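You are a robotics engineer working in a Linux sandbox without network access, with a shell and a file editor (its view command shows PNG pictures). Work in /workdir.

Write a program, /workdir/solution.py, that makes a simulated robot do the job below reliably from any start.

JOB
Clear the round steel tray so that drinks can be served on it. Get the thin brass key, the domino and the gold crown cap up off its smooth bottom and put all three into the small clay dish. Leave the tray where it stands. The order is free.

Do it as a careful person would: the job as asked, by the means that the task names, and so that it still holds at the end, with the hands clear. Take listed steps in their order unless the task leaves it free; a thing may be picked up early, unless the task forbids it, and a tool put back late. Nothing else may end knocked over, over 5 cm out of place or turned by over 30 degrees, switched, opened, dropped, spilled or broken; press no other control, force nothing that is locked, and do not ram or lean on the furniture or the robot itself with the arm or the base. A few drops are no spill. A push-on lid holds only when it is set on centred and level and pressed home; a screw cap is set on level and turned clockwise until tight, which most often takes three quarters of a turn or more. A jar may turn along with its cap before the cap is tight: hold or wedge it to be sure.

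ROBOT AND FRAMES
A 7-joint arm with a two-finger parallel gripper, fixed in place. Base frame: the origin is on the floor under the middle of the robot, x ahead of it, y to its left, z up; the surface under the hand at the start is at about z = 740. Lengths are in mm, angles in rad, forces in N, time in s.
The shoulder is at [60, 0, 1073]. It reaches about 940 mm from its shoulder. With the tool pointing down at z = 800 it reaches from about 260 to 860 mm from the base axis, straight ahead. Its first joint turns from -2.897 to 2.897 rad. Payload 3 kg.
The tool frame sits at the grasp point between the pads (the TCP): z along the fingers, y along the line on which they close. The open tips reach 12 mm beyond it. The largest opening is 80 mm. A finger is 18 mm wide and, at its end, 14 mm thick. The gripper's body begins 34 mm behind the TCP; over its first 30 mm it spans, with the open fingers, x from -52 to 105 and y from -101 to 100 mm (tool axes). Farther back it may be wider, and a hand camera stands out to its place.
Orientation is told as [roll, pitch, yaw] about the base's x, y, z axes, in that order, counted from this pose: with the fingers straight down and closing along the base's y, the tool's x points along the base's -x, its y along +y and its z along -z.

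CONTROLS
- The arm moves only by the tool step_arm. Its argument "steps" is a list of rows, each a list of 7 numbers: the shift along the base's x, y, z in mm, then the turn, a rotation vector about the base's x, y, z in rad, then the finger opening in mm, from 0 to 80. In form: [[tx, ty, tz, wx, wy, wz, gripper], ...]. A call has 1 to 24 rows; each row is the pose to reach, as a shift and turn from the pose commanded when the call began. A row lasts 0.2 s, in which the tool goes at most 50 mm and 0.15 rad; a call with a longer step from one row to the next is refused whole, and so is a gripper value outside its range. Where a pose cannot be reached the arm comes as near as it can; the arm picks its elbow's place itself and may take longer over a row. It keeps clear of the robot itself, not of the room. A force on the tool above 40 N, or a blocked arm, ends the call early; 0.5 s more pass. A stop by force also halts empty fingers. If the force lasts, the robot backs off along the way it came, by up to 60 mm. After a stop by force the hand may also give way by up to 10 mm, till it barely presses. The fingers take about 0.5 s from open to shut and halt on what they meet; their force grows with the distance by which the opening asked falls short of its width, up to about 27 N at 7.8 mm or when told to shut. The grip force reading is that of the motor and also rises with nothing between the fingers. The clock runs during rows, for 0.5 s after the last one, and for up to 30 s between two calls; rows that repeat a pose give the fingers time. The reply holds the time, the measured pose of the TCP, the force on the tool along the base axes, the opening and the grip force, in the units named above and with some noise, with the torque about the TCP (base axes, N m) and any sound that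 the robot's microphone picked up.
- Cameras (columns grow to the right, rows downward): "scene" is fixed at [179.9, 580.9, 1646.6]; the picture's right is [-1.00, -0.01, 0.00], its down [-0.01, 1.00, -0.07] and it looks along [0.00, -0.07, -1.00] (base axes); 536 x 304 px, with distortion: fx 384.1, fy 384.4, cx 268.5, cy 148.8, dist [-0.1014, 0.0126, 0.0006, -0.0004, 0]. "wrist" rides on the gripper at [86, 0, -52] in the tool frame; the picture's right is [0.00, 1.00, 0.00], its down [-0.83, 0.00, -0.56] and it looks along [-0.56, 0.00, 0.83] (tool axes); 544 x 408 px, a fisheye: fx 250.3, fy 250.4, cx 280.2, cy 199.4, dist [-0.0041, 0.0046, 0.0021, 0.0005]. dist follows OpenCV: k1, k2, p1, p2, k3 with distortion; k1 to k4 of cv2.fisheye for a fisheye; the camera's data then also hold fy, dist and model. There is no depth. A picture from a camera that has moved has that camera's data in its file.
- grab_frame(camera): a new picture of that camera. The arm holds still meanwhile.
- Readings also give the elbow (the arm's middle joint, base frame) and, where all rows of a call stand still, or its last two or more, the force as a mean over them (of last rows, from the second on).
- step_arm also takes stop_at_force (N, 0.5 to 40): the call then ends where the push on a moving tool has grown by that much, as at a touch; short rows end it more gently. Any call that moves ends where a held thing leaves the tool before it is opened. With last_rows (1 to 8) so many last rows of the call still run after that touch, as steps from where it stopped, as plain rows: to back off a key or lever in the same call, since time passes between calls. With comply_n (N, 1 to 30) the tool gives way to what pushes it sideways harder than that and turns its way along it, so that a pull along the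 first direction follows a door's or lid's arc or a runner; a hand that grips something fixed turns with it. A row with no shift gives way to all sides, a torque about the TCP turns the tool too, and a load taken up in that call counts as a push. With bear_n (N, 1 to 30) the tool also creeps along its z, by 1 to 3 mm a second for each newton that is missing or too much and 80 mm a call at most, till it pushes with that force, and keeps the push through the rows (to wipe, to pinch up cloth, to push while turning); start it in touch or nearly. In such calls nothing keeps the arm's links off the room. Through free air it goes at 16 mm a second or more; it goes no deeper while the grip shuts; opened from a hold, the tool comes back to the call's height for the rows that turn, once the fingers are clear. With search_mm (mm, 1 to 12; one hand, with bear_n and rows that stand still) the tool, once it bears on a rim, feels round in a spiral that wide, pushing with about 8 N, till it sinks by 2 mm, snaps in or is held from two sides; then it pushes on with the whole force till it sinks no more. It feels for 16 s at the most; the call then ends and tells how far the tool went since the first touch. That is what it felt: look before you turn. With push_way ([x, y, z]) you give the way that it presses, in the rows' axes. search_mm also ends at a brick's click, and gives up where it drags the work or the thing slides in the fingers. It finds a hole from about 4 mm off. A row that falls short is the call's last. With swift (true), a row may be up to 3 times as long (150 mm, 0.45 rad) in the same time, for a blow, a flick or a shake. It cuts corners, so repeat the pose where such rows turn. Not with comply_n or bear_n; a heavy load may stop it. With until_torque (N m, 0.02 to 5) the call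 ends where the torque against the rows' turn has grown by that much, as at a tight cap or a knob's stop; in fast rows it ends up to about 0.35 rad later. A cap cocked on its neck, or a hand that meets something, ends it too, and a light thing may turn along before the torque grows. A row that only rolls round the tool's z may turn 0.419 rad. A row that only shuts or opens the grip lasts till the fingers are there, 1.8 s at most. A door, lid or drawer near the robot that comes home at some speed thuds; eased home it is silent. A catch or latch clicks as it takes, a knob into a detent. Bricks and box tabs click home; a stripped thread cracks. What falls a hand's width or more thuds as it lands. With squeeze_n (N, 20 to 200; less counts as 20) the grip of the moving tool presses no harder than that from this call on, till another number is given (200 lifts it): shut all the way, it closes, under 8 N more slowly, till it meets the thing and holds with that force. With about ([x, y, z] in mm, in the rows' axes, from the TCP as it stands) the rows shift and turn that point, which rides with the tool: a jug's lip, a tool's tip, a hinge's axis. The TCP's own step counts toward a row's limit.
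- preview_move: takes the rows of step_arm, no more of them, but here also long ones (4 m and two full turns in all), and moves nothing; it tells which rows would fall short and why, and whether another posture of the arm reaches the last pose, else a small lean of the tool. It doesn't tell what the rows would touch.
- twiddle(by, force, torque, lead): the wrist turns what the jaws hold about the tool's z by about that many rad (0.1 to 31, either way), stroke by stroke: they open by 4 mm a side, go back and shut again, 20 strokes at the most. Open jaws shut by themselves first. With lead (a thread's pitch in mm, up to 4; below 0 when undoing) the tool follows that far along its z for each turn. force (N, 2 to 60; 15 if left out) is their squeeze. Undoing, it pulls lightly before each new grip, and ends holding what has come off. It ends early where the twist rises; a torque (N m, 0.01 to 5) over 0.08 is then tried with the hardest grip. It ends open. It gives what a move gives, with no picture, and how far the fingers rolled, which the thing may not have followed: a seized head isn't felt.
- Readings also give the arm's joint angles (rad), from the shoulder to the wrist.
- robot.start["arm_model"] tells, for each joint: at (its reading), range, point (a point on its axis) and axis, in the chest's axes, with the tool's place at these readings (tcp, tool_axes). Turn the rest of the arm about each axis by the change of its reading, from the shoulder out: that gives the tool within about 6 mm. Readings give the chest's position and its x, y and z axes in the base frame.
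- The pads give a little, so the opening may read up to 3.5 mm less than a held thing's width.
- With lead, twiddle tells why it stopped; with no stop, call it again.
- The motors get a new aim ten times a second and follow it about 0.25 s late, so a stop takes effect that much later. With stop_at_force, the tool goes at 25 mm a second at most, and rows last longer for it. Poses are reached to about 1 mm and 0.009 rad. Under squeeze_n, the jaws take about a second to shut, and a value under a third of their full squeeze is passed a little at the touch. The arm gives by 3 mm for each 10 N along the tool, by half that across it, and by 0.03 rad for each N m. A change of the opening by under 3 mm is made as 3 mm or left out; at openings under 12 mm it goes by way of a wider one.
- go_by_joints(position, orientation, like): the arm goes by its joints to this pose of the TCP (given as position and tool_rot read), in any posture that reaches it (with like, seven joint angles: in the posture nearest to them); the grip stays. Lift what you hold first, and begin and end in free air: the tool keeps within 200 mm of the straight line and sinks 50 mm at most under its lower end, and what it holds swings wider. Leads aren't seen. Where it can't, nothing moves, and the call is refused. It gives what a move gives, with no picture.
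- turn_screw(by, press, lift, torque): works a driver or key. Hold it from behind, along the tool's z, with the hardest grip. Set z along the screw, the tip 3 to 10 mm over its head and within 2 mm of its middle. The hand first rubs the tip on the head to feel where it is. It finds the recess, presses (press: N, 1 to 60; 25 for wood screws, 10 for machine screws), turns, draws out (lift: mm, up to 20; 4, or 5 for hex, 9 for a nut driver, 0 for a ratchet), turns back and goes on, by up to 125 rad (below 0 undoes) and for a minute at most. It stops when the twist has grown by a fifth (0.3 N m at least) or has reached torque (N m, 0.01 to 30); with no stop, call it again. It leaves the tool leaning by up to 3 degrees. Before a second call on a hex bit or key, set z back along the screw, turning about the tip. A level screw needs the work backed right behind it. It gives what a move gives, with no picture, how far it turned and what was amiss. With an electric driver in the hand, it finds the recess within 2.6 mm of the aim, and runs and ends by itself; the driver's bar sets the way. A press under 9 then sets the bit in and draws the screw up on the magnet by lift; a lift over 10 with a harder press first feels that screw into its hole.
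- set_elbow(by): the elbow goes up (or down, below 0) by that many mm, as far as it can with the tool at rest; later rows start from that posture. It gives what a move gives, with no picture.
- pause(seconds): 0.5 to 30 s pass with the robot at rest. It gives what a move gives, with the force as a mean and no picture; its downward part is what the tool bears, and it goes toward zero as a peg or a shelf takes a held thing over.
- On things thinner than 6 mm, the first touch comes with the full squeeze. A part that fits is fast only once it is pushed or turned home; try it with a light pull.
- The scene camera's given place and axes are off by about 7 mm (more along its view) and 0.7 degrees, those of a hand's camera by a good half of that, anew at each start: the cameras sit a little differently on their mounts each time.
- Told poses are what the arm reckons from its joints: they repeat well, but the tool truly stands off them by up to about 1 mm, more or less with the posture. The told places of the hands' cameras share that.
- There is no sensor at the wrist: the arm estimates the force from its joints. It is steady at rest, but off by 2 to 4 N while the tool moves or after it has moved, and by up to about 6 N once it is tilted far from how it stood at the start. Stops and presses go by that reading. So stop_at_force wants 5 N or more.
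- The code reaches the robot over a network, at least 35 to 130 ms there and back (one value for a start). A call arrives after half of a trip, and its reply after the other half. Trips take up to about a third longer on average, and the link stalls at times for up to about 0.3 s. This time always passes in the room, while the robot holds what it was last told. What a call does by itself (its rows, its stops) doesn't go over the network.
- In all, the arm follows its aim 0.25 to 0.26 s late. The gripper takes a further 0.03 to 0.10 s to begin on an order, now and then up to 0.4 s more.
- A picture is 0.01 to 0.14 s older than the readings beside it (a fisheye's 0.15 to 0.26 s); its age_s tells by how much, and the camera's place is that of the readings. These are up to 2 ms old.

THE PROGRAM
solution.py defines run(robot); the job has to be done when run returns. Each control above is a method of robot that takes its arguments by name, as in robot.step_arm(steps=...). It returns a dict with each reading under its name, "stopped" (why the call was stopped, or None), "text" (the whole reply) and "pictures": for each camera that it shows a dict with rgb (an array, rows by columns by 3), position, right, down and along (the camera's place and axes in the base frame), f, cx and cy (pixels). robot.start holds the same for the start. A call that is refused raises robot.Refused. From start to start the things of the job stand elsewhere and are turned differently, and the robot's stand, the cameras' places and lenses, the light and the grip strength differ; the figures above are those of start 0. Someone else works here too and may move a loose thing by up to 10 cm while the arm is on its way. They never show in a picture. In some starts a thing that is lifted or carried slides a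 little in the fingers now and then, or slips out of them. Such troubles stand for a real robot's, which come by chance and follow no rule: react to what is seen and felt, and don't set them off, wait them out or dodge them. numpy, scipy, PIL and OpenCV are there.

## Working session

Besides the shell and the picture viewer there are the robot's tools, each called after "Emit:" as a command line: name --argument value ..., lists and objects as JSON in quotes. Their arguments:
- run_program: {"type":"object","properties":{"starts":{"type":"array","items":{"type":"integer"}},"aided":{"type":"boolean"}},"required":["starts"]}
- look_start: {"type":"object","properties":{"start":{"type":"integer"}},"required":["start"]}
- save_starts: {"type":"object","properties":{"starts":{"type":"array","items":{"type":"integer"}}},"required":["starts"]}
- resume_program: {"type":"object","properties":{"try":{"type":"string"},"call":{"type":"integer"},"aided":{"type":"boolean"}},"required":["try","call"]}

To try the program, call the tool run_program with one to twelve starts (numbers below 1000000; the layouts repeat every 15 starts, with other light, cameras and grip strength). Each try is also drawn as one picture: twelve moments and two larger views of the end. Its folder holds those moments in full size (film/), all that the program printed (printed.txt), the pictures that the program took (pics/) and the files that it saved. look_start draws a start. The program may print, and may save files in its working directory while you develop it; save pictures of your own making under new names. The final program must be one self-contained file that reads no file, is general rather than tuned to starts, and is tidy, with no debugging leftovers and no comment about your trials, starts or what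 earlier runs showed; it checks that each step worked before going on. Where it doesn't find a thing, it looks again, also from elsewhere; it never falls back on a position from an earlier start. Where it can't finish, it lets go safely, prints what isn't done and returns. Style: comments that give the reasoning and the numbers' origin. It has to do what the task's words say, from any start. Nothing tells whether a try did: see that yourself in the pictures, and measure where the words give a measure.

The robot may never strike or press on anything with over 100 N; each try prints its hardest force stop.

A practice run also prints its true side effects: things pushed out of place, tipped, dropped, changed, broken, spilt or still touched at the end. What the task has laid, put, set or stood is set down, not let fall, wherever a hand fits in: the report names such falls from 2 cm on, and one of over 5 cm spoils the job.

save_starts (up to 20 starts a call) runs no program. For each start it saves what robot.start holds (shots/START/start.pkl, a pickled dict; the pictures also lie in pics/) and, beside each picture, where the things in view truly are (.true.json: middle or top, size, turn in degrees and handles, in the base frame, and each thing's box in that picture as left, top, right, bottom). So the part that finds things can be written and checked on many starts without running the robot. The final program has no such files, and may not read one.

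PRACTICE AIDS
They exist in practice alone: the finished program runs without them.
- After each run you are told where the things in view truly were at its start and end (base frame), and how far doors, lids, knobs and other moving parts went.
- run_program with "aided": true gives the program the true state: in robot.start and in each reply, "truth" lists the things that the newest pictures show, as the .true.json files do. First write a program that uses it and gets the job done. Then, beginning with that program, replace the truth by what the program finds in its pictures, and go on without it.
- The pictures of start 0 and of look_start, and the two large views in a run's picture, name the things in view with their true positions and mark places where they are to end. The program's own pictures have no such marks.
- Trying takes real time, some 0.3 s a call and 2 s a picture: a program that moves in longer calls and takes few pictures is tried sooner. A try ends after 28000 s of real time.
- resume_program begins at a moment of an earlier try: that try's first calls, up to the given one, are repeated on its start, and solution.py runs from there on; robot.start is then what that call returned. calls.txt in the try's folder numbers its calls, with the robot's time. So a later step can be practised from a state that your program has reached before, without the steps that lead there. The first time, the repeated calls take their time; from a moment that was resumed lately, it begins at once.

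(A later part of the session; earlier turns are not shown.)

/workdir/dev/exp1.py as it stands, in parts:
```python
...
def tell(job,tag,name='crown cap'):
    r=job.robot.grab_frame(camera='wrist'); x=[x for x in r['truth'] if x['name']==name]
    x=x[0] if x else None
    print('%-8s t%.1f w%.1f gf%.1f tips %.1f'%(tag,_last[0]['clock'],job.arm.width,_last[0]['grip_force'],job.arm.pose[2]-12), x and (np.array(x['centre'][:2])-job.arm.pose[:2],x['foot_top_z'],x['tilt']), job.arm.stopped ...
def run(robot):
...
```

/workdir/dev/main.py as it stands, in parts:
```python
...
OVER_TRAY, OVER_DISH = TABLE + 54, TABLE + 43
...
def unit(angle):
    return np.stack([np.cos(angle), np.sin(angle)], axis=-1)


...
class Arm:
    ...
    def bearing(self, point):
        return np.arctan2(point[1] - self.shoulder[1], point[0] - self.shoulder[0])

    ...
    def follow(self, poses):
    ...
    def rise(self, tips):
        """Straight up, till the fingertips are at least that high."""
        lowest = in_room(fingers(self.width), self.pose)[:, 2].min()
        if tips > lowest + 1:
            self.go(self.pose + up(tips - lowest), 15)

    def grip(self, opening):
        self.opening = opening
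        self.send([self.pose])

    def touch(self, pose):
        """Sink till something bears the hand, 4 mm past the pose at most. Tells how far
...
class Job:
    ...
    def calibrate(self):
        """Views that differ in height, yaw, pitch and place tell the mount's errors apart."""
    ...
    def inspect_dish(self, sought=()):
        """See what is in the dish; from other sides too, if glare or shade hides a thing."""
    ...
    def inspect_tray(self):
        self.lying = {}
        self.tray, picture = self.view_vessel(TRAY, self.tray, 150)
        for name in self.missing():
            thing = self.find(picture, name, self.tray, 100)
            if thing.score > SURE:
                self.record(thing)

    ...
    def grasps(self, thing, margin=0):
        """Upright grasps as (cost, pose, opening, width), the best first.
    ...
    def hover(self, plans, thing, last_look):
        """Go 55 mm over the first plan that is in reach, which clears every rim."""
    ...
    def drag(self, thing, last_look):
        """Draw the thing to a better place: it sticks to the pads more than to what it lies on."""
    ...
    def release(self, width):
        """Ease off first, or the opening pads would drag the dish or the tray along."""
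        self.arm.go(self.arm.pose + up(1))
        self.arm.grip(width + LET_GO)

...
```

Emit:
run_program --starts '[101,104]' --aided true

```text
start 101: the program ran to its end; ended at 167 s after 115 calls; force stops 0; side effects: none; picture: runs/015_start101/film.png
truly, at the start (base frame, mm): domino middle [22.0, 573.0, 749.0], turned 45.0 degrees; small clay dish middle [406.0, 309.0, 757.0], turned 166.0 degrees; crown cap middle [108.0, 560.0, 748.0], turned 45.0 degrees; door key middle [65.0, 489.0, 745.0], turned 45.0 degrees; round tray middle [57.0, 538.0, 763.0], turned 45.0 degrees
truly, at the end (base frame, mm): domino middle [20.0, 574.0, 749.0], turned 45.0 degrees; small clay dish middle [406.0, 309.0, 757.0], turned 166.0 degrees; crown cap middle [106.0, 564.0, 748.0], turned 68.0 degrees; door key middle [64.0, 490.0, 745.0], turned 45.0 degrees; round tray middle [55.0, 540.0, 763.0], turned 46.0 degrees
w32.2 gf21.5 tips 748.2 (array([0.1, 1. ]), [743.0, 759.0], 13) stopped in row 7: the force on the tool changed by as much as was asked; the commanded pose now lies on the row's line, as far along as the tool got
after    t58.0 w39.1 gf0.1 tips 798.9 (array([0. , 0.4]), [744.0, 752.0], 0) 
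--- shut 27 touch 0.4
shut     t74.3 w32.7 gf34.6 tips 744.4 (array([-0.2,  0.1]), [744.0, 752.0], 0) 
risen    t76.3 w32.7 gf34.7 tips 793.8 (array([-0.2, -1.1]), [793.0, 801.0], 0) 
moved    t79.1 w32.7 gf34.9 tips 794.2 (array([ 0.2, -1.1]), [794.0, 801.0], 0) 
moved    t82.0 w32.7 gf34.9 tips 793.7 (array([-0.1, -0.2]), [793.0, 801.0], 0) 
moved    t84.7 w32.7 gf34.6 tips 793.9 (array([ 0.5, -0.4]), [793.0, 801.0], 0) 
down     t90.0 w32.7 gf34.3 tips 744.2 (array([-0.3, -0.2]), [744.0, 752.0], 0) stopped in row 10: the force on the tool changed by as much as was asked; the commanded pose now lies on the row's line, as far along as the tool got
after    t94.6 w38.6 gf0.1 tips 799.0 (array([ 0.8, -0.2]), [744.0, 752.0], 0) 
--- shut 0 touch 0.4
shut     t111.1 w32.4 gf44.4 tips 744.5 (array([ 0.3, -0.2]), [744.0, 752.0], 0) 
risen    t113.1 w32.4 gf43.7 tips 793.8 (array([-0.3,  0.4]), [793.0, 801.0], 1) 
moved    t115.8 w32.4 gf44.0 tips 793.4 (array([ 0.3, -0.5]), [793.0, 801.0], 1) 
moved    t118.6 w32.4 gf44.6 tips 794.6 (array([0.3, 0.1]), [794.0, 802.0], 1) 
moved    t121.4 w32.4 gf44.2 tips 793.3 (array([0.2, 0. ]), [793.0, 801.0], 1) 
down     t126.6 w32.4 gf43.8 tips 744.7 (array([ 0.3, -0.1]), [744.0, 752.0], 1) stopped in row 10: the force on the tool changed by as much as was asked; the commanded pose now lies on the row's line, as far along as the tool got
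after    t131.0 w39.6 gf0.2 tips 798.8 (array([-0.9,  0.5]), [744.0, 752.0], 0) 
--- shut 0 touch 0.5
shut     t147.8 w32.4 gf44.1 tips 744.6 (array([ 0.3, -0.2]), [744.0, 752.0], 0) 
risen    t149.8 w32.0 gf41.4 tips 793.5 (array([0.6, 0. ]), [788.0, 804.0], 13) 
moved    t152.6 w32.0 gf41.3 tips 794.3 (array([1., 0.]), [789.0, 805.0], 13) 
moved    t155.4 w32.0 gf41.6 tips 793.1 (array([0.7, 0.1]), [788.0, 804.0], 13) 
moved    t158.1 w32.0 gf41.4 tips 793.5 (array([0.8, 0.1]), [788.0, 804.0], 13) 
down     t162.7 w32.0 gf41.4 tips 748.5 (array([0.4, 0.5]), [743.0, 759.0], 13) stopped in row 7: the force on the tool changed by as much as was asked; the commanded pose now lies on the row's line, as far along as the tool got
after    t167.1 w38.9 gf0.0 tips 798.5 (array([2.1, 0.8]), [744.0, 752.0], 0)

start 104: the program ran to its end; ended at 177 s after 125 calls; force stops 0; side effects: none; picture: runs/015_start104/film.png
truly, at the start (base frame, mm): domino middle [75.0, 793.0, 749.0], turned 45.0 degrees; small clay dish middle [381.0, 602.0, 757.0], turned 170.0 degrees; crown cap middle [160.0, 780.0, 748.0], turned 45.0 degrees; door key middle [118.0, 709.0, 745.0], turned 45.0 degrees; round tray middle [110.0, 758.0, 763.0], turned 45.0 degrees
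truly, at the end (base frame, mm): domino middle [75.0, 794.0, 749.0], turned 45.0 degrees; small clay dish middle [381.0, 602.0, 757.0], turned 170.0 degrees; crown cap middle [148.0, 773.0, 748.0], turned 47.0 degrees; door key middle [118.0, 710.0, 745.0], turned 45.0 degrees; round tray middle [110.0, 759.0, 763.0], turned 45.0 degrees
0. , -0.8]), [788.0, 802.0], 9) 
moved    t63.0 w31.5 gf20.6 tips 793.6 (array([-0.6, -1.3]), [788.0, 803.0], 9) 
down     t67.5 w31.5 gf20.7 tips 748.3 (array([-0.2, -0.6]), [743.0, 757.0], 9) stopped in row 8: the force on the tool changed by as much as was asked; the commanded pose now lies on the row's line, as far along as the tool got
after    t71.8 w38.6 gf0.0 tips 798.7 (array([-0.8, -0.5]), [744.0, 752.0], 0) 
--- shut 27 touch 0.2
shut     t87.8 w32.2 gf21.2 tips 744.3 (array([-0.3, -1.9]), [744.0, 752.0], 0) 
risen    t89.6 w32.2 gf21.7 tips 793.2 (array([ 0.5, -1.8]), [793.0, 800.0], 0) 
moved    t92.2 w32.2 gf21.2 tips 793.4 (array([ 0.1, -1.9]), [793.0, 801.0], 0) 
moved    t94.9 w32.2 gf21.5 tips 793.4 (array([ 0.5, -1.4]), [793.0, 801.0], 0) 
moved    t97.5 w32.2 gf21.3 tips 792.5 (array([ 0.3, -1.6]), [793.0, 800.0], 0) 
down     t102.8 w32.2 gf21.7 tips 744.3 (array([-0.1, -1.5]), [744.0, 752.0], 0) 
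after    t107.4 w39.1 gf0.1 tips 796.6 (array([-0.1, -0.5]), [744.0, 752.0], 0) 
--- shut 0 touch 0.1
shut     t122.9 w32.0 gf35.4 tips 744.2 (array([ 0.1, -0.9]), [744.0, 752.0], 0) 
risen    t124.7 w32.0 gf36.0 tips 793.8 (array([ 0.3, -1.5]), [794.0, 801.0], 0) 
moved    t127.3 w32.0 gf36.1 tips 793.3 (array([ 0.3, -1.7]), [793.0, 801.0], 0) 
moved    t129.9 w31.3 gf33.9 tips 794.0 (array([ 0.2, -1.1]), [790.0, 803.0], 8) 
moved    t132.6 w30.4 gf30.8 tips 794.3 (array([-0.4, -0.8]), [788.0, 804.0], 13) 
down     t137.2 w30.4 gf30.5 tips 749.4 (array([-0.4, -1. ]), [743.0, 759.0], 13) stopped in row 8: the force on the tool changed by as much as was asked; the commanded pose now lies on the row's line, as far along as the tool got
after    t141.5 w39.3 gf0.0 tips 799.1 (array([-0.9, -1.2]), [744.0, 752.0], 0) 
--- shut 0 touch 0.0
shut     t157.2 w32.0 gf36.3 tips 744.1 (array([ 0.4, -1.3]), [744.0, 752.0], 0) 
risen    t159.1 w32.0 gf36.1 tips 794.0 (array([ 0.8, -1.1]), [794.0, 802.0], 0) 
moved    t161.7 w32.0 gf36.6 tips 794.1 (array([ 0.5, -1. ]), [794.0, 802.0], 0) 
moved    t164.3 w32.0 gf36.0 tips 793.6 (array([ 0.9, -1. ]), [793.0, 801.0], 0) 
moved    t166.9 w32.0 gf35.6 tips 793.6 (array([ 0.6, -0.6]), [793.0, 801.0], 0) 
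down     t172.3 w32.0 gf35.8 tips 743.9 (array([ 0.8, -0.4]), [744.0, 752.0], 0) stopped in row 12: the force on the tool changed by as much as was asked; the commanded pose now lies on the row's line, as far along as the tool got
after    t176.6 w38.9 gf0.0 tips 798.5 (array([ 1.5, -0.5]), [744.0, 752.0], 0)
```

```bash
cd /workdir; head -12 runs/015_start101/printed.txt | cut -c1-130; head -12 runs/015_start104/printed.txt | cut -c1-130; cp dev/main.py solution.py
```

```text
--- shut 30 touch 0.7
shut     t37.9 w32.9 gf17.5 tips 744.9 (array([1.1, 0.8]), [744.0, 752.0], 1) 
risen    t39.9 w32.9 gf17.0 tips 793.3 (array([0.7, 0.3]), [793.0, 801.0], 1) 
moved    t43.2 w32.2 gf21.7 tips 793.6 (array([0. , 0.4]), [789.0, 804.0], 14) 
moved    t45.9 w32.2 gf21.2 tips 793.2 (array([0.5, 0.4]), [788.0, 804.0], 14) 
moved    t48.7 w32.2 gf21.5 tips 793.2 (array([0.1, 0.9]), [788.0, 804.0], 14) 
down     t53.3 w32.2 gf21.5 tips 748.2 (array([0.1, 1. ]), [743.0, 759.0], 13) stopped in row 7: the force on the tool changed by 
after    t58.0 w39.1 gf0.1 tips 798.9 (array([0. , 0.4]), [744.0, 752.0], 0) 
--- shut 27 touch 0.4
shut     t74.3 w32.7 gf34.6 tips 744.4 (array([-0.2,  0.1]), [744.0, 752.0], 0) 
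risen    t76.3 w32.7 gf34.7 tips 793.8 (array([-0.2, -1.1]), [793.0, 801.0], 0) 
moved    t79.1 w32.7 gf34.9 tips 794.2 (array([ 0.2, -1.1]), [794.0, 801.0], 0) 
--- shut 30 touch -0.1
shut     t53.3 w32.2 gf17.8 tips 744.1 (array([ 0. , -1.2]), [744.0, 752.0], 0) 
risen    t55.1 w32.2 gf17.3 tips 793.9 (array([ 0.1, -0.7]), [794.0, 801.0], 0) 
moved    t57.7 w31.7 gf21.6 tips 794.2 (array([ 0.1, -1.1]), [791.0, 803.0], 6) 
moved    t60.4 w31.5 gf19.9 tips 793.3 (array([ 0. , -0.8]), [788.0, 802.0], 9) 
moved    t63.0 w31.5 gf20.6 tips 793.6 (array([-0.6, -1.3]), [788.0, 803.0], 9) 
down     t67.5 w31.5 gf20.7 tips 748.3 (array([-0.2, -0.6]), [743.0, 757.0], 9) stopped in row 8: the force on the tool changed by
after    t71.8 w38.6 gf0.0 tips 798.7 (array([-0.8, -0.5]), [744.0, 752.0], 0) 
--- shut 27 touch 0.2
shut     t87.8 w32.2 gf21.2 tips 744.3 (array([-0.3, -1.9]), [744.0, 752.0], 0) 
risen    t89.6 w32.2 gf21.7 tips 793.2 (array([ 0.5, -1.8]), [793.0, 800.0], 0) 
moved    t92.2 w32.2 gf21.2 tips 793.4 (array([ 0.1, -1.9]), [793.0, 801.0], 0) 
```

```bash
cd /workdir; grep -h -A5 "grasp cro" runs/01[12]_*/printed.txt | grep touch | tr '\n' ' ' | cut -c1-1500; sed -i 's/^SHUTS=.*/SHUTS=[0,0,0,30,30,30]/' dev/exp1.py; sed -i "s/, job.arm.stopped or '')/, (job.arm.stopped or '')[18:40])/" dev/exp1.py; cat dev/main.py dev/exp1.py > solution.py
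```

```text
 73   touch 0.8 w 47.2  84   touch 0.4 w 32.8 168   touch 0.6 w 47.2 179   touch 2.8 w 32.2  74   touch 0.1 w 47.1  98   touch 0.2 w 46.7 112   touch 0.4 w 32.2 100   touch 0.0 w 46.9 113   touch 0.5 w 32.7 102   touch 0.0 w 46.8 114   touch 1.5 w 32.5  73   touch 0.4 w 47.6  85   touch 0.4 w 32.5  68   touch 0.4 w 46.7  80   touch 0.6 w 32.6  72   touch 0.3 w 46.9  85   touch 0.4 w 32.7  90   touch -0.3 w 47.1 102   touch 0.2 w 32.8 
```

Emit:
run_program --starts '[11,106,101,104]' --aided true

```text
start 11: the program ran to its end; ended at 236 s after 165 calls; force stops 0; side effects: none; picture: runs/016_start11/film.png
truly, at the start (base frame, mm): domino middle [22.0, 573.0, 749.0], turned 45.0 degrees; small clay dish middle [406.0, 309.0, 757.0], turned 166.0 degrees; crown cap middle [108.0, 560.0, 748.0], turned 45.0 degrees; door key middle [65.0, 489.0, 745.0], turned 45.0 degrees; round tray middle [57.0, 538.0, 763.0], turned 45.0 degrees
truly, at the end (base frame, mm): domino middle [22.0, 574.0, 749.0], turned 45.0 degrees; small clay dish middle [406.0, 309.0, 757.0], turned 166.0 degrees; crown cap middle [108.0, 563.0, 748.0], turned 46.0 degrees; door key middle [64.0, 489.0, 745.0], turned 45.0 degrees; round tray middle [56.0, 539.0, 763.0], turned 45.0 degrees
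0.8, -0.8]), [744.0, 752.0], 0) 
--- shut 0 touch -0.2
shut     t108.5 w32.7 gf27.2 tips 743.9 (array([-0.8,  0.3]), [744.0, 752.0], 0) 
risen    t110.4 w32.7 gf27.1 tips 793.8 (array([-0.5,  0. ]), [794.0, 801.0], 0) 
moved    t113.1 w32.7 gf27.2 tips 794.3 (array([-0.5,  0.4]), [794.0, 802.0], 0) 
moved    t115.8 w32.7 gf27.2 tips 793.3 (array([-0.5, -0.2]), [793.0, 801.0], 0) 
moved    t118.5 w32.7 gf26.4 tips 793.8 (array([-0.8,  0.2]), [794.0, 802.0], 0) 
down     t123.9 w32.7 gf27.5 tips 744.0 (array([-0.7,  0.1]), [744.0, 752.0], 0)  the force on the tool
after    t128.2 w38.7 gf0.0 tips 798.9 (array([-0.7,  0.1]), [744.0, 752.0], 0) 
--- shut 30 touch 0.1
shut     t144.6 w32.2 gf18.2 tips 744.1 (array([-1.7, -0.2]), [744.0, 752.0], 0) 
risen    t146.5 w32.2 gf18.0 tips 793.9 (array([-1.7,  0.2]), [794.0, 801.0], 0) 
moved    t149.2 w32.2 gf17.5 tips 793.5 (array([-1.6,  0.3]), [793.0, 801.0], 0) 
moved    t151.8 w32.2 gf16.9 tips 794.0 (array([-1.7,  0.4]), [794.0, 801.0], 0) 
moved    t154.5 w32.2 gf18.1 tips 793.8 (array([-2.,  0.]), [794.0, 801.0], 0) 
down     t159.7 w32.2 gf18.0 tips 743.9 (array([-1.9,  0.4]), [744.0, 752.0], 0)  the force on the tool
after    t164.0 w39.3 gf0.0 tips 798.7 (array([-1.8,  1.1]), [744.0, 752.0], 0) 
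--- shut 30 touch 0.1
shut     t180.4 w32.9 gf16.6 tips 744.2 (array([-1.2, -0.9]), [744.0, 752.0], 0) 
risen    t182.3 w32.9 gf16.1 tips 793.6 (array([-0.9, -0.5]), [793.0, 801.0], 0) 
moved    t185.1 w32.9 gf16.0 tips 793.9 (array([-1. , -0.5]), [794.0, 801.0], 0) 
moved    t187.7 w32.9 gf16.4 tips 793.8 (array([-0.7, -0.6]), [794.0, 801.0], 0) 
moved    t190.4 w32.9 gf16.6 tips 793.1 (array([-0.4, -0.7]), [793.0, 801.0], 0) 
down     t195.5 w32.9 gf16.9 tips 744.1 (array([-0.3, -0.5]), [744.0, 752.0], 0) the force on the tool 
after    t199.8 w38.9 gf0.0 tips 798.8 (array([-0.3, -0.6]), [744.0, 752.0], 0) 
--- shut 30 touch -0.2
shut     t216.1 w32.9 gf16.5 tips 743.9 (array([-0.7, -0.2]), [744.0, 752.0], 0) 
risen    t218.1 w32.9 gf16.2 tips 793.9 (array([-0.4, -0.3]), [794.0, 801.0], 0) 
moved    t220.8 w32.9 gf16.3 tips 793.4 (array([-0.7, -0.5]), [793.0, 801.0], 0) 
moved    t223.4 w32.9 gf15.8 tips 794.3 (array([-0.4, -0.2]), [794.0, 802.0], 0) 
moved    t226.2 w32.9 gf16.4 tips 794.0 (array([-0.4,  0.2]), [794.0, 802.0], 0) 
down     t231.1 w32.9 gf16.1 tips 744.0 (array([-0.3, -0.5]), [744.0, 752.0], 0) the force on the tool 
after    t235.4 w38.9 gf0.1 tips 798.9 (array([-0.6,  0.7]), [744.0, 752.0], 0)

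start 106: the program ran to its end; ended at 229 s after 165 calls; force stops 0; side effects: none; picture: runs/016_start106/film.png
truly, at the start (base frame, mm): domino middle [43.0, 665.0, 749.0], turned 45.0 degrees; small clay dish middle [449.0, 396.0, 757.0], turned -158.0 degrees; crown cap middle [129.0, 652.0, 748.0], turned 45.0 degrees; door key middle [86.0, 581.0, 745.0], turned 45.0 degrees
truly, at the end (base frame, mm): domino middle [42.0, 666.0, 749.0], turned 46.0 degrees; small clay dish middle [449.0, 396.0, 757.0], turned -158.0 degrees; crown cap middle [129.0, 655.0, 748.0], turned 48.0 degrees; door key middle [85.0, 582.0, 745.0], turned 45.0 degrees; round tray middle [76.0, 632.0, 763.0], turned 46.0 degrees
99.4 (array([-0.1, -0.2]), [744.0, 752.0], 0) 
--- shut 0 touch 0.3
shut     t105.9 w32.2 gf21.5 tips 744.4 (array([-1.2,  1. ]), [744.0, 752.0], 1) 
risen    t107.7 w32.2 gf20.8 tips 793.5 (array([-0.6,  0.4]), [793.0, 801.0], 0) 
moved    t110.4 w32.2 gf21.0 tips 793.4 (array([-0.9,  1.3]), [793.0, 801.0], 0) 
moved    t113.0 w32.2 gf21.2 tips 793.6 (array([-1.2,  0.5]), [793.0, 801.0], 1) 
moved    t115.6 w32.2 gf21.5 tips 793.6 (array([-0.4,  1. ]), [793.0, 801.0], 0) 
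down     t120.8 w32.2 gf21.0 tips 744.6 (array([-1.2,  0.7]), [744.0, 752.0], 1)  the force on the tool
after    t124.9 w39.4 gf0.0 tips 798.9 (array([-1.4,  1.1]), [744.0, 752.0], 0) 
--- shut 30 touch 0.3
shut     t141.1 w32.9 gf20.4 tips 744.3 (array([ 0.1, -0.2]), [744.0, 752.0], 0) 
risen    t142.9 w32.9 gf20.5 tips 794.0 (array([-0.7, -0.1]), [794.0, 801.0], 0) 
moved    t145.5 w32.9 gf19.8 tips 793.8 (array([-0.9,  0.7]), [793.0, 801.0], 0) 
moved    t148.1 w32.9 gf20.2 tips 793.9 (array([-0.7,  0.2]), [794.0, 801.0], 0) 
moved    t150.7 w32.9 gf20.0 tips 794.3 (array([-0.7,  0. ]), [794.0, 802.0], 0) 
down     t156.0 w32.9 gf20.2 tips 744.3 (array([-0.3, -0.2]), [744.0, 752.0], 0)  the force on the tool
after    t160.1 w38.8 gf0.1 tips 798.4 (array([0. , 0.2]), [744.0, 752.0], 0) 
--- shut 30 touch 0.1
shut     t176.3 w32.9 gf20.1 tips 744.1 (array([-0.5,  0.6]), [744.0, 752.0], 0) 
risen    t178.1 w32.9 gf20.3 tips 793.6 (array([0.1, 0.2]), [793.0, 801.0], 0) 
moved    t180.7 w32.9 gf20.3 tips 793.8 (array([0.1, 0.4]), [794.0, 801.0], 0) 
moved    t183.3 w32.9 gf20.4 tips 793.5 (array([0.4, 0.6]), [793.0, 801.0], 0) 
moved    t185.9 w32.9 gf20.8 tips 793.7 (array([0.1, 0.7]), [793.0, 801.0], 0) 
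down     t191.0 w32.9 gf20.3 tips 744.1 (array([-0.2,  0.5]), [744.0, 752.0], 0)  the force on the tool
after    t195.4 w38.8 gf0.1 tips 798.7 (array([-0.4,  0.4]), [744.0, 752.0], 0) 
--- shut 30 touch 0.5
shut     t210.4 w32.9 gf19.8 tips 744.6 (array([-0.5,  0.4]), [744.0, 752.0], 1) 
risen    t212.2 w32.9 gf20.1 tips 793.5 (array([-0.1,  0.3]), [793.0, 801.0], 1) 
moved    t214.8 w32.9 gf19.9 tips 793.7 (array([-0.1,  0.8]), [793.0, 801.0], 1) 
moved    t217.4 w32.9 gf19.8 tips 793.7 (array([-0.1,  1. ]), [793.0, 801.0], 1) 
moved    t220.1 w32.9 gf20.2 tips 793.1 (array([-0.2,  0.2]), [793.0, 801.0], 1) 
down     t225.2 w32.9 gf19.9 tips 744.4 (array([0.2, 0.5]), [744.0, 752.0], 1)  the force on the tool
after    t229.3 w38.8 gf0.1 tips 798.8 (array([0.3, 0.1]), [744.0, 752.0], 0)

start 101: the program ran to its end; ended at 238 s after 165 calls; force stops 0; side effects: none; picture: runs/016_start101/film.png
truly, at the start (base frame, mm): domino middle [22.0, 573.0, 749.0], turned 45.0 degrees; small clay dish middle [406.0, 309.0, 757.0], turned 166.0 degrees; crown cap middle [108.0, 560.0, 748.0], turned 45.0 degrees; door key middle [65.0, 489.0, 745.0], turned 45.0 degrees; round tray middle [57.0, 538.0, 763.0], turned 45.0 degrees
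truly, at the end (base frame, mm): domino middle [22.0, 573.0, 749.0], turned 45.0 degrees; small clay dish middle [406.0, 309.0, 757.0], turned 166.0 degrees; crown cap middle [105.0, 562.0, 748.0], turned 48.0 degrees; door key middle [65.0, 489.0, 745.0], turned 45.0 degrees; round tray middle [58.0, 538.0, 763.0], turned 45.0 degrees
[0.1, 0. ]), [744.0, 752.0], 0) 
--- shut 0 touch 0.6
shut     t110.6 w32.2 gf43.9 tips 744.7 (array([ 0.9, -0.8]), [744.0, 752.0], 0) 
risen    t112.5 w32.2 gf44.3 tips 793.9 (array([-0.1, -1.6]), [793.0, 801.0], 0) 
moved    t115.3 w32.2 gf44.3 tips 793.8 (array([-0.1, -0.8]), [792.0, 801.0], 2) 
moved    t118.0 w32.2 gf43.9 tips 794.2 (array([-0.2, -0.9]), [793.0, 802.0], 2) 
moved    t120.8 w32.2 gf44.1 tips 793.7 (array([-0.2, -1.3]), [792.0, 801.0], 1) 
down     t125.9 w32.2 gf43.8 tips 745.2 (array([ 0.4, -0.7]), [744.0, 753.0], 2) the force on the tool 
after    t130.4 w39.3 gf0.0 tips 798.9 (array([ 0.5, -0.8]), [744.0, 752.0], 0) 
--- shut 30 touch 0.5
shut     t146.0 w32.9 gf17.6 tips 744.5 (array([ 0.1, -1.4]), [744.0, 752.0], 0) 
risen    t148.0 w32.9 gf17.4 tips 793.6 (array([ 0. , -0.5]), [793.0, 801.0], 1) 
moved    t150.8 w32.9 gf17.0 tips 793.8 (array([-0.2, -1. ]), [793.0, 801.0], 0) 
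moved    t153.5 w32.9 gf17.6 tips 793.5 (array([ 0.3, -0.5]), [793.0, 801.0], 1) 
moved    t156.3 w32.9 gf16.9 tips 793.5 (array([ 0.4, -0.6]), [793.0, 801.0], 1) 
down     t161.6 w32.9 gf17.5 tips 744.5 (array([ 0.3, -0.6]), [744.0, 752.0], 0)  the force on the tool
after    t166.1 w38.9 gf0.0 tips 798.9 (array([-1.3, -1.6]), [744.0, 752.0], 0) 
--- shut 30 touch 0.4
shut     t181.9 w32.9 gf17.6 tips 744.4 (array([ 0.3, -0.7]), [744.0, 752.0], 0) 
risen    t183.9 w32.9 gf17.4 tips 794.0 (array([ 0. , -0.3]), [793.0, 801.0], 0) 
moved    t186.7 w32.9 gf17.0 tips 793.8 (array([ 0.3, -0.5]), [793.0, 801.0], 0) 
moved    t189.4 w32.9 gf17.0 tips 794.4 (array([-0.1, -0.4]), [794.0, 802.0], 0) 
moved    t192.2 w32.9 gf17.0 tips 793.3 (array([ 0.8, -1.2]), [793.0, 800.0], 0) 
down     t197.6 w32.9 gf16.7 tips 744.5 (array([ 0.1, -0.3]), [744.0, 752.0], 0)  the force on the tool
after    t202.2 w38.9 gf0.2 tips 798.2 (array([ 0. , -0.1]), [744.0, 752.0], 0) 
--- shut 30 touch 0.6
shut     t217.5 w32.9 gf16.9 tips 744.9 (array([ 1. , -1.4]), [744.0, 752.0], 1) 
risen    t220.0 w32.2 gf21.1 tips 793.7 (array([ 0.8, -1.3]), [793.0, 801.0], 0) 
moved    t222.8 w32.2 gf18.3 tips 793.7 (array([ 0.7, -1.8]), [793.0, 801.0], 0) 
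moved    t225.6 w32.2 gf18.2 tips 793.5 (array([ 0.8, -1.3]), [793.0, 800.0], 0) 
moved    t228.3 w32.2 gf17.9 tips 793.4 (array([ 0.8, -1.2]), [792.0, 801.0], 1) 
down     t233.7 w32.2 gf17.4 tips 744.8 (array([ 1.2, -1.4]), [744.0, 752.0], 0)  the force on the tool
after    t238.3 w39.1 gf0.0 tips 799.0 (array([ 1.7, -1.4]), [744.0, 752.0], 0)

start 104: the program ran to its end; ended at 224 s after 163 calls; force stops 0; side effects: crown cap was let fall 5 cm into its place; picture: runs/016_start104/film.png
truly, at the start (base frame, mm): domino middle [75.0, 793.0, 749.0], turned 45.0 degrees; small clay dish middle [381.0, 602.0, 757.0], turned 170.0 degrees; crown cap middle [160.0, 780.0, 748.0], turned 45.0 degrees; door key middle [118.0, 709.0, 745.0], turned 45.0 degrees; round tray middle [110.0, 758.0, 763.0], turned 45.0 degrees
truly, at the end (base frame, mm): domino middle [74.0, 795.0, 749.0], turned 45.0 degrees; small clay dish middle [381.0, 602.0, 757.0], turned 170.0 degrees; crown cap middle [113.0, 729.0, 749.0], turned 2.0 degrees; door key middle [118.0, 710.0, 745.0], turned 40.0 degrees; round tray middle [109.0, 760.0, 763.0], turned 45.0 degrees
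), [793.0, 802.0], 1) 
moved    t91.9 w32.0 gf35.9 tips 793.2 (array([ 0.2, -1.3]), [793.0, 801.0], 2) 
moved    t94.5 w32.0 gf36.0 tips 794.5 (array([-0.2, -1.4]), [794.0, 803.0], 1) 
moved    t97.1 w32.0 gf36.0 tips 794.2 (array([ 0.2, -1.7]), [794.0, 803.0], 2) 
down     t102.4 w32.0 gf35.8 tips 744.4 (array([-0.2, -1.8]), [744.0, 752.0], 1)  the force on the tool
after    t106.5 w39.1 gf0.1 tips 798.6 (array([-0.3, -1.4]), [744.0, 752.0], 0) 
--- shut 0 touch 0.1
shut     t121.4 w32.0 gf36.0 tips 744.2 (array([ 0.9, -0.5]), [744.0, 752.0], 0) 
risen    t123.2 w32.0 gf36.2 tips 793.5 (array([ 1. , -0.3]), [793.0, 801.0], 0) 
TROUBLE  t124.6 w0.0 gf27.8 tips 793.7 (array([16.8, -4.2]), [744.0, 754.0], 5) the held thing left th
after    t128.2 w39.1 gf0.1 tips 798.6 (array([17.1, -3.9]), [744.0, 754.0], 5) 
--- shut 30 touch 0.1
shut     t143.1 w32.2 gf17.6 tips 744.2 (array([ 0.9, -1. ]), [743.0, 755.0], 5) 
risen    t144.9 w32.2 gf17.7 tips 793.9 (array([ 0.8, -1. ]), [793.0, 804.0], 5) 
moved    t147.6 w32.2 gf17.8 tips 794.0 (array([ 0.5, -1. ]), [793.0, 804.0], 5) 
moved    t150.2 w32.2 gf17.9 tips 794.2 (array([ 0.8, -1.5]), [793.0, 804.0], 5) 
moved    t152.8 w32.2 gf17.7 tips 793.4 (array([ 0.9, -0.9]), [792.0, 804.0], 5) 
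down     t158.0 w32.2 gf17.7 tips 744.2 (array([ 0.5, -1.5]), [743.0, 755.0], 5)  the force on the tool
after    t162.2 w39.1 gf0.0 tips 798.7 (array([ 0.2, -1.8]), [744.0, 754.0], 5) 
--- shut 30 touch 0.2
shut     t176.9 w32.2 gf17.5 tips 744.4 (array([ 0.2, -1.4]), [743.0, 755.0], 5) 
risen    t179.3 w32.0 gf19.5 tips 793.9 (array([-0.1, -2. ]), [793.0, 804.0], 5) 
moved    t181.9 w32.0 gf19.5 tips 793.5 (array([ 0.5, -1.5]), [793.0, 804.0], 5) 
TROUBLE  t184.2 w29.7 gf0.1 tips 794.3 (array([-19.7, -10.7]), [744.0, 754.0], 5)  the held thing left t
after    t187.7 w38.6 gf0.0 tips 798.8 (array([-19.7, -10.8]), [744.0, 754.0], 5) 
--- shut 30 touch 0.1
shut     t205.2 w32.4 gf17.8 tips 744.5 (array([ 1.9, -0.3]), [744.0, 755.0], 5) 
risen    t207.1 w32.4 gf17.7 tips 793.6 (array([1.6, 0.3]), [793.0, 804.0], 5) 
moved    t209.7 w32.4 gf18.1 tips 794.0 (array([1.8, 0. ]), [793.0, 804.0], 5) 
moved    t212.3 w32.4 gf18.1 tips 792.9 (array([ 1.3, -0.5]), [792.0, 803.0], 5) 
moved    t214.9 w32.4 gf17.8 tips 793.5 (array([1.6, 0.2]), [793.0, 804.0], 5) 
down     t220.1 w32.4 gf17.6 tips 744.2 (array([1.6, 0.3]), [744.0, 754.0], 5)  the force on the tool
after    t224.2 w39.3 gf0.0 tips 798.6 (array([1.6, 0.1]), [744.0, 755.0], 5)
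```

```bash
cd /workdir; cat > dev/exp2.py <<'E'

np.set_printoptions(suppress=True, precision=1, linewidth=200)
_last=[None]
_n0=Arm.note
def _n(self,reply):
    _last[0]=reply
    return _n0(self,reply)
Arm.note=_n
def tell(job,tag,name):
    r=job.robot.grab_frame(camera='wrist'); x=[x for x in r['truth'] if x['name']=={'key':'door key'}.get(name,name)]
    x=x[0] if x else None; tips=job.arm.pose[2]-12
    return '%s w%.1f g%.0f'%(tag,job.arm.width,_last[0]['grip_force'])+(' low%.0f tilt%d'%(x['foot_top_z'][0]-tips*(tag!='end')-744*(tag=='end'),x['tilt']) if x else ' ?')
def run(robot):
    job=Job(robot); arm=job.arm
    job.calibrate(); job.inspect_dish()
    for name,under in SEQ:
        job.inspect_tray()
        thing=job.lying.get(name)
        if thing is None: print('no',name); continue
        plans=job.grasps(thing)
        if not plans:
            try: job.drag(thing,False)
            except Trouble as t: arm.rise(OVER_TRAY+5)
            job.inspect_tray(); thing=job.lying[name]; plans=job.grasps(thing)
            if not plans: print('no plan',name); continue
        _,grasp,opening,width=job.hover(plans,thing,False)
        arm.grip(opening); h=arm.touch(grasp); o=['%s -%d'%(name[:3],under)]
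        arm.grip(max(width-under,0)); o.append(tell(job,'shut',name))
        try:
            arm.rise(OVER_TRAY)
            top=arm.pose.copy(); mid=np.r_[job.tray-20*unit(arm.bearing(job.tray)),top[2:]]
            for k in range(2):
                arm.follow(np.vstack([np.linspace(top,mid,5)[1:],np.linspace(mid,top,5)[1:]]*2)); o.append(tell(job,'mv',name))
            arm.touch(grasp)
        except Trouble as t:
            o.append(tell(job,'SLIP',name))
        job.release(max(arm.width,width)); arm.rise(OVER_TRAY+5); o.append(tell(job,'end',name)); print(' | '.join(o))
SEQ=[('key',3),('domino',3)]*6
E
cat dev/main.py dev/exp2.py > solution.py
```

```text
(no output)
```

Emit:
run_program --starts '[101,104]' --aided true

```text
start 101: the program ran to its end; ended at 454 s after 258 calls; force stops 0; side effects: none; picture: runs/017_start101/film.png
truly, at the start (base frame, mm): domino middle [22.0, 573.0, 749.0], turned 45.0 degrees; small clay dish middle [406.0, 309.0, 757.0], turned 166.0 degrees; crown cap middle [108.0, 560.0, 748.0], turned 45.0 degrees; door key middle [65.0, 489.0, 745.0], turned 45.0 degrees; round tray middle [57.0, 538.0, 763.0], turned 45.0 degrees
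truly, at the end (base frame, mm): domino middle [24.0, 577.0, 749.0], turned 45.0 degrees; small clay dish middle [406.0, 309.0, 757.0], turned 166.0 degrees; crown cap middle [47.0, 548.0, 748.0], turned 45.0 degrees; door key middle [57.0, 505.0, 745.0], turned 56.0 degrees; round tray middle [57.0, 541.0, 763.0], turned 44.0 degrees
key -3 | shut w22.3 g17 low-1 tilt0 | SLIP w19.1 g0 low-50 tilt0 | end w28.1 g0 low0 tilt0
dom -3 | shut w43.5 g18 low-0 tilt0 | mv w43.5 g18 low-1 tilt0 | mv w43.5 g18 low0 tilt0 | end w50.4 g0 low0 tilt0
key -3 | shut w22.3 g17 low-0 tilt0 | mv w22.3 g17 low-1 tilt0 | mv w22.3 g17 low-1 tilt0 | end w28.3 g0 low0 tilt0
dom -3 | shut w43.5 g17 low-0 tilt0 | mv w43.5 g17 low-1 tilt0 | mv w43.5 g18 low-0 tilt0 | end w50.4 g0 low0 tilt0
key -3 | shut w22.1 g18 low-0 tilt0 | mv w22.1 g17 low-1 tilt0 | mv w22.1 g17 low-3 tilt3 | end w28.1 g0 low0 tilt0
dom -3 | shut w43.5 g18 low-1 tilt0 | mv w43.5 g18 low-0 tilt0 | mv w43.5 g18 low0 tilt0 | end w50.4 g0 low0 tilt0
key -3 | shut w22.3 g17 low-0 tilt0 | SLIP w19.3 g0 low-49 tilt0 | end w28.3 g0 low0 tilt0
dom -3 | shut w43.5 g18 low-0 tilt0 | mv w43.5 g18 low-3 tilt2 | mv w43.5 g17 low-3 tilt2 | end w50.4 g0 low0 tilt0
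key -3 | shut w22.3 g17 low-0 tilt0 | mv w22.3 g16 low-1 tilt0 | mv w22.3 g16 low-1 tilt0 | end w28.3 g0 low0 tilt0
dom -3 | shut w43.5 g18 low-0 tilt0 | mv w43.5 g18 low-3 tilt2 | mv w43.2 g17 low-6 tilt4 | end w50.1 g0 low0 tilt0
key -3 | shut w22.3 g16 low-0 tilt0 | mv w22.3 g17 low-1 tilt0 | mv w22.3 g17 low-0 tilt0 | end w28.1 g0 low0 tilt0
dom -3 | shut w43.5 g19 low-0 tilt0 | mv w43.5 g19 low-4 tilt2 | mv w43.5 g19 low-4 tilt2 | end w50.1 g0 low0 tilt0

start 104: the program ran to its end; ended at 446 s after 273 calls; force stops 0; side effects: none; picture: runs/017_start104/film.png
truly, at the start (base frame, mm): domino middle [75.0, 793.0, 749.0], turned 45.0 degrees; small clay dish middle [381.0, 602.0, 757.0], turned 170.0 degrees; crown cap middle [160.0, 780.0, 748.0], turned 45.0 degrees; door key middle [118.0, 709.0, 745.0], turned 45.0 degrees; round tray middle [110.0, 758.0, 763.0], turned 45.0 degrees
truly, at the end (base frame, mm): domino middle [60.0, 775.0, 749.0], turned 45.0 degrees; small clay dish middle [381.0, 602.0, 757.0], turned 170.0 degrees; crown cap middle [160.0, 782.0, 748.0], turned 45.0 degrees; door key middle [117.0, 744.0, 745.0], turned 40.0 degrees; round tray middle [109.0, 761.0, 763.0], turned 44.0 degrees
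key -3 | shut w22.3 g17 low0 tilt0 | SLIP w18.6 g0 low-49 tilt0 | end w28.5 g0 low0 tilt0
dom -3 | shut w21.4 g18 low0 tilt0 | mv w21.4 g18 low-1 tilt0 | mv w21.4 g18 low-4 tilt1 | end w28.3 g0 low0 tilt0
key -3 | shut w22.1 g18 low-0 tilt0 | mv w22.1 g18 low-0 tilt0 | mv w22.1 g18 low-0 tilt0 | end w28.1 g0 low0 tilt0
dom -3 | shut w21.4 g17 low-0 tilt1 | mv w21.4 g18 low-1 tilt0 | mv w21.4 g18 low-3 tilt1 | end w28.3 g0 low0 tilt0
key -3 | shut w22.1 g19 low0 tilt0 | mv w22.1 g18 low-0 tilt0 | mv w22.1 g18 low-0 tilt0 | end w28.1 g0 low0 tilt0
dom -3 | shut w21.4 g18 low-0 tilt0 | mv w21.4 g18 low-1 tilt0 | mv w21.4 g18 low0 tilt0 | end w28.3 g0 low0 tilt0
key -3 | shut w22.1 g18 low-0 tilt0 | mv w22.1 g20 low-1 tilt1 | mv w22.1 g20 low-1 tilt1 | end w28.1 g0 low0 tilt0
dom -3 | shut w21.4 g18 low-0 tilt0 | mv w21.4 g18 low-1 tilt0 | mv w21.4 g18 low-0 tilt0 | end w28.3 g0 low0 tilt0
key -3 | shut w22.1 g18 low-0 tilt0 | mv w22.1 g17 low-1 tilt0 | mv w22.1 g17 low-0 tilt0 | end w28.1 g0 low0 tilt0
dom -3 | shut w21.4 g18 low-0 tilt1 | mv w21.4 g18 low-1 tilt1 | mv w21.4 g19 low-1 tilt0 | end w28.3 g0 low0 tilt0
key -3 | shut w22.1 g17 low-0 tilt0 | mv w22.1 g18 low0 tilt0 | mv w22.1 g17 low-1 tilt0 | end w28.1 g0 low0 tilt0
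dom -3 | shut w21.4 g18 low-0 tilt0 | mv w21.4 g19 low0 tilt0 | mv w21.4 g19 low-0 tilt0 | end w28.3 g0 low0 tilt0
```

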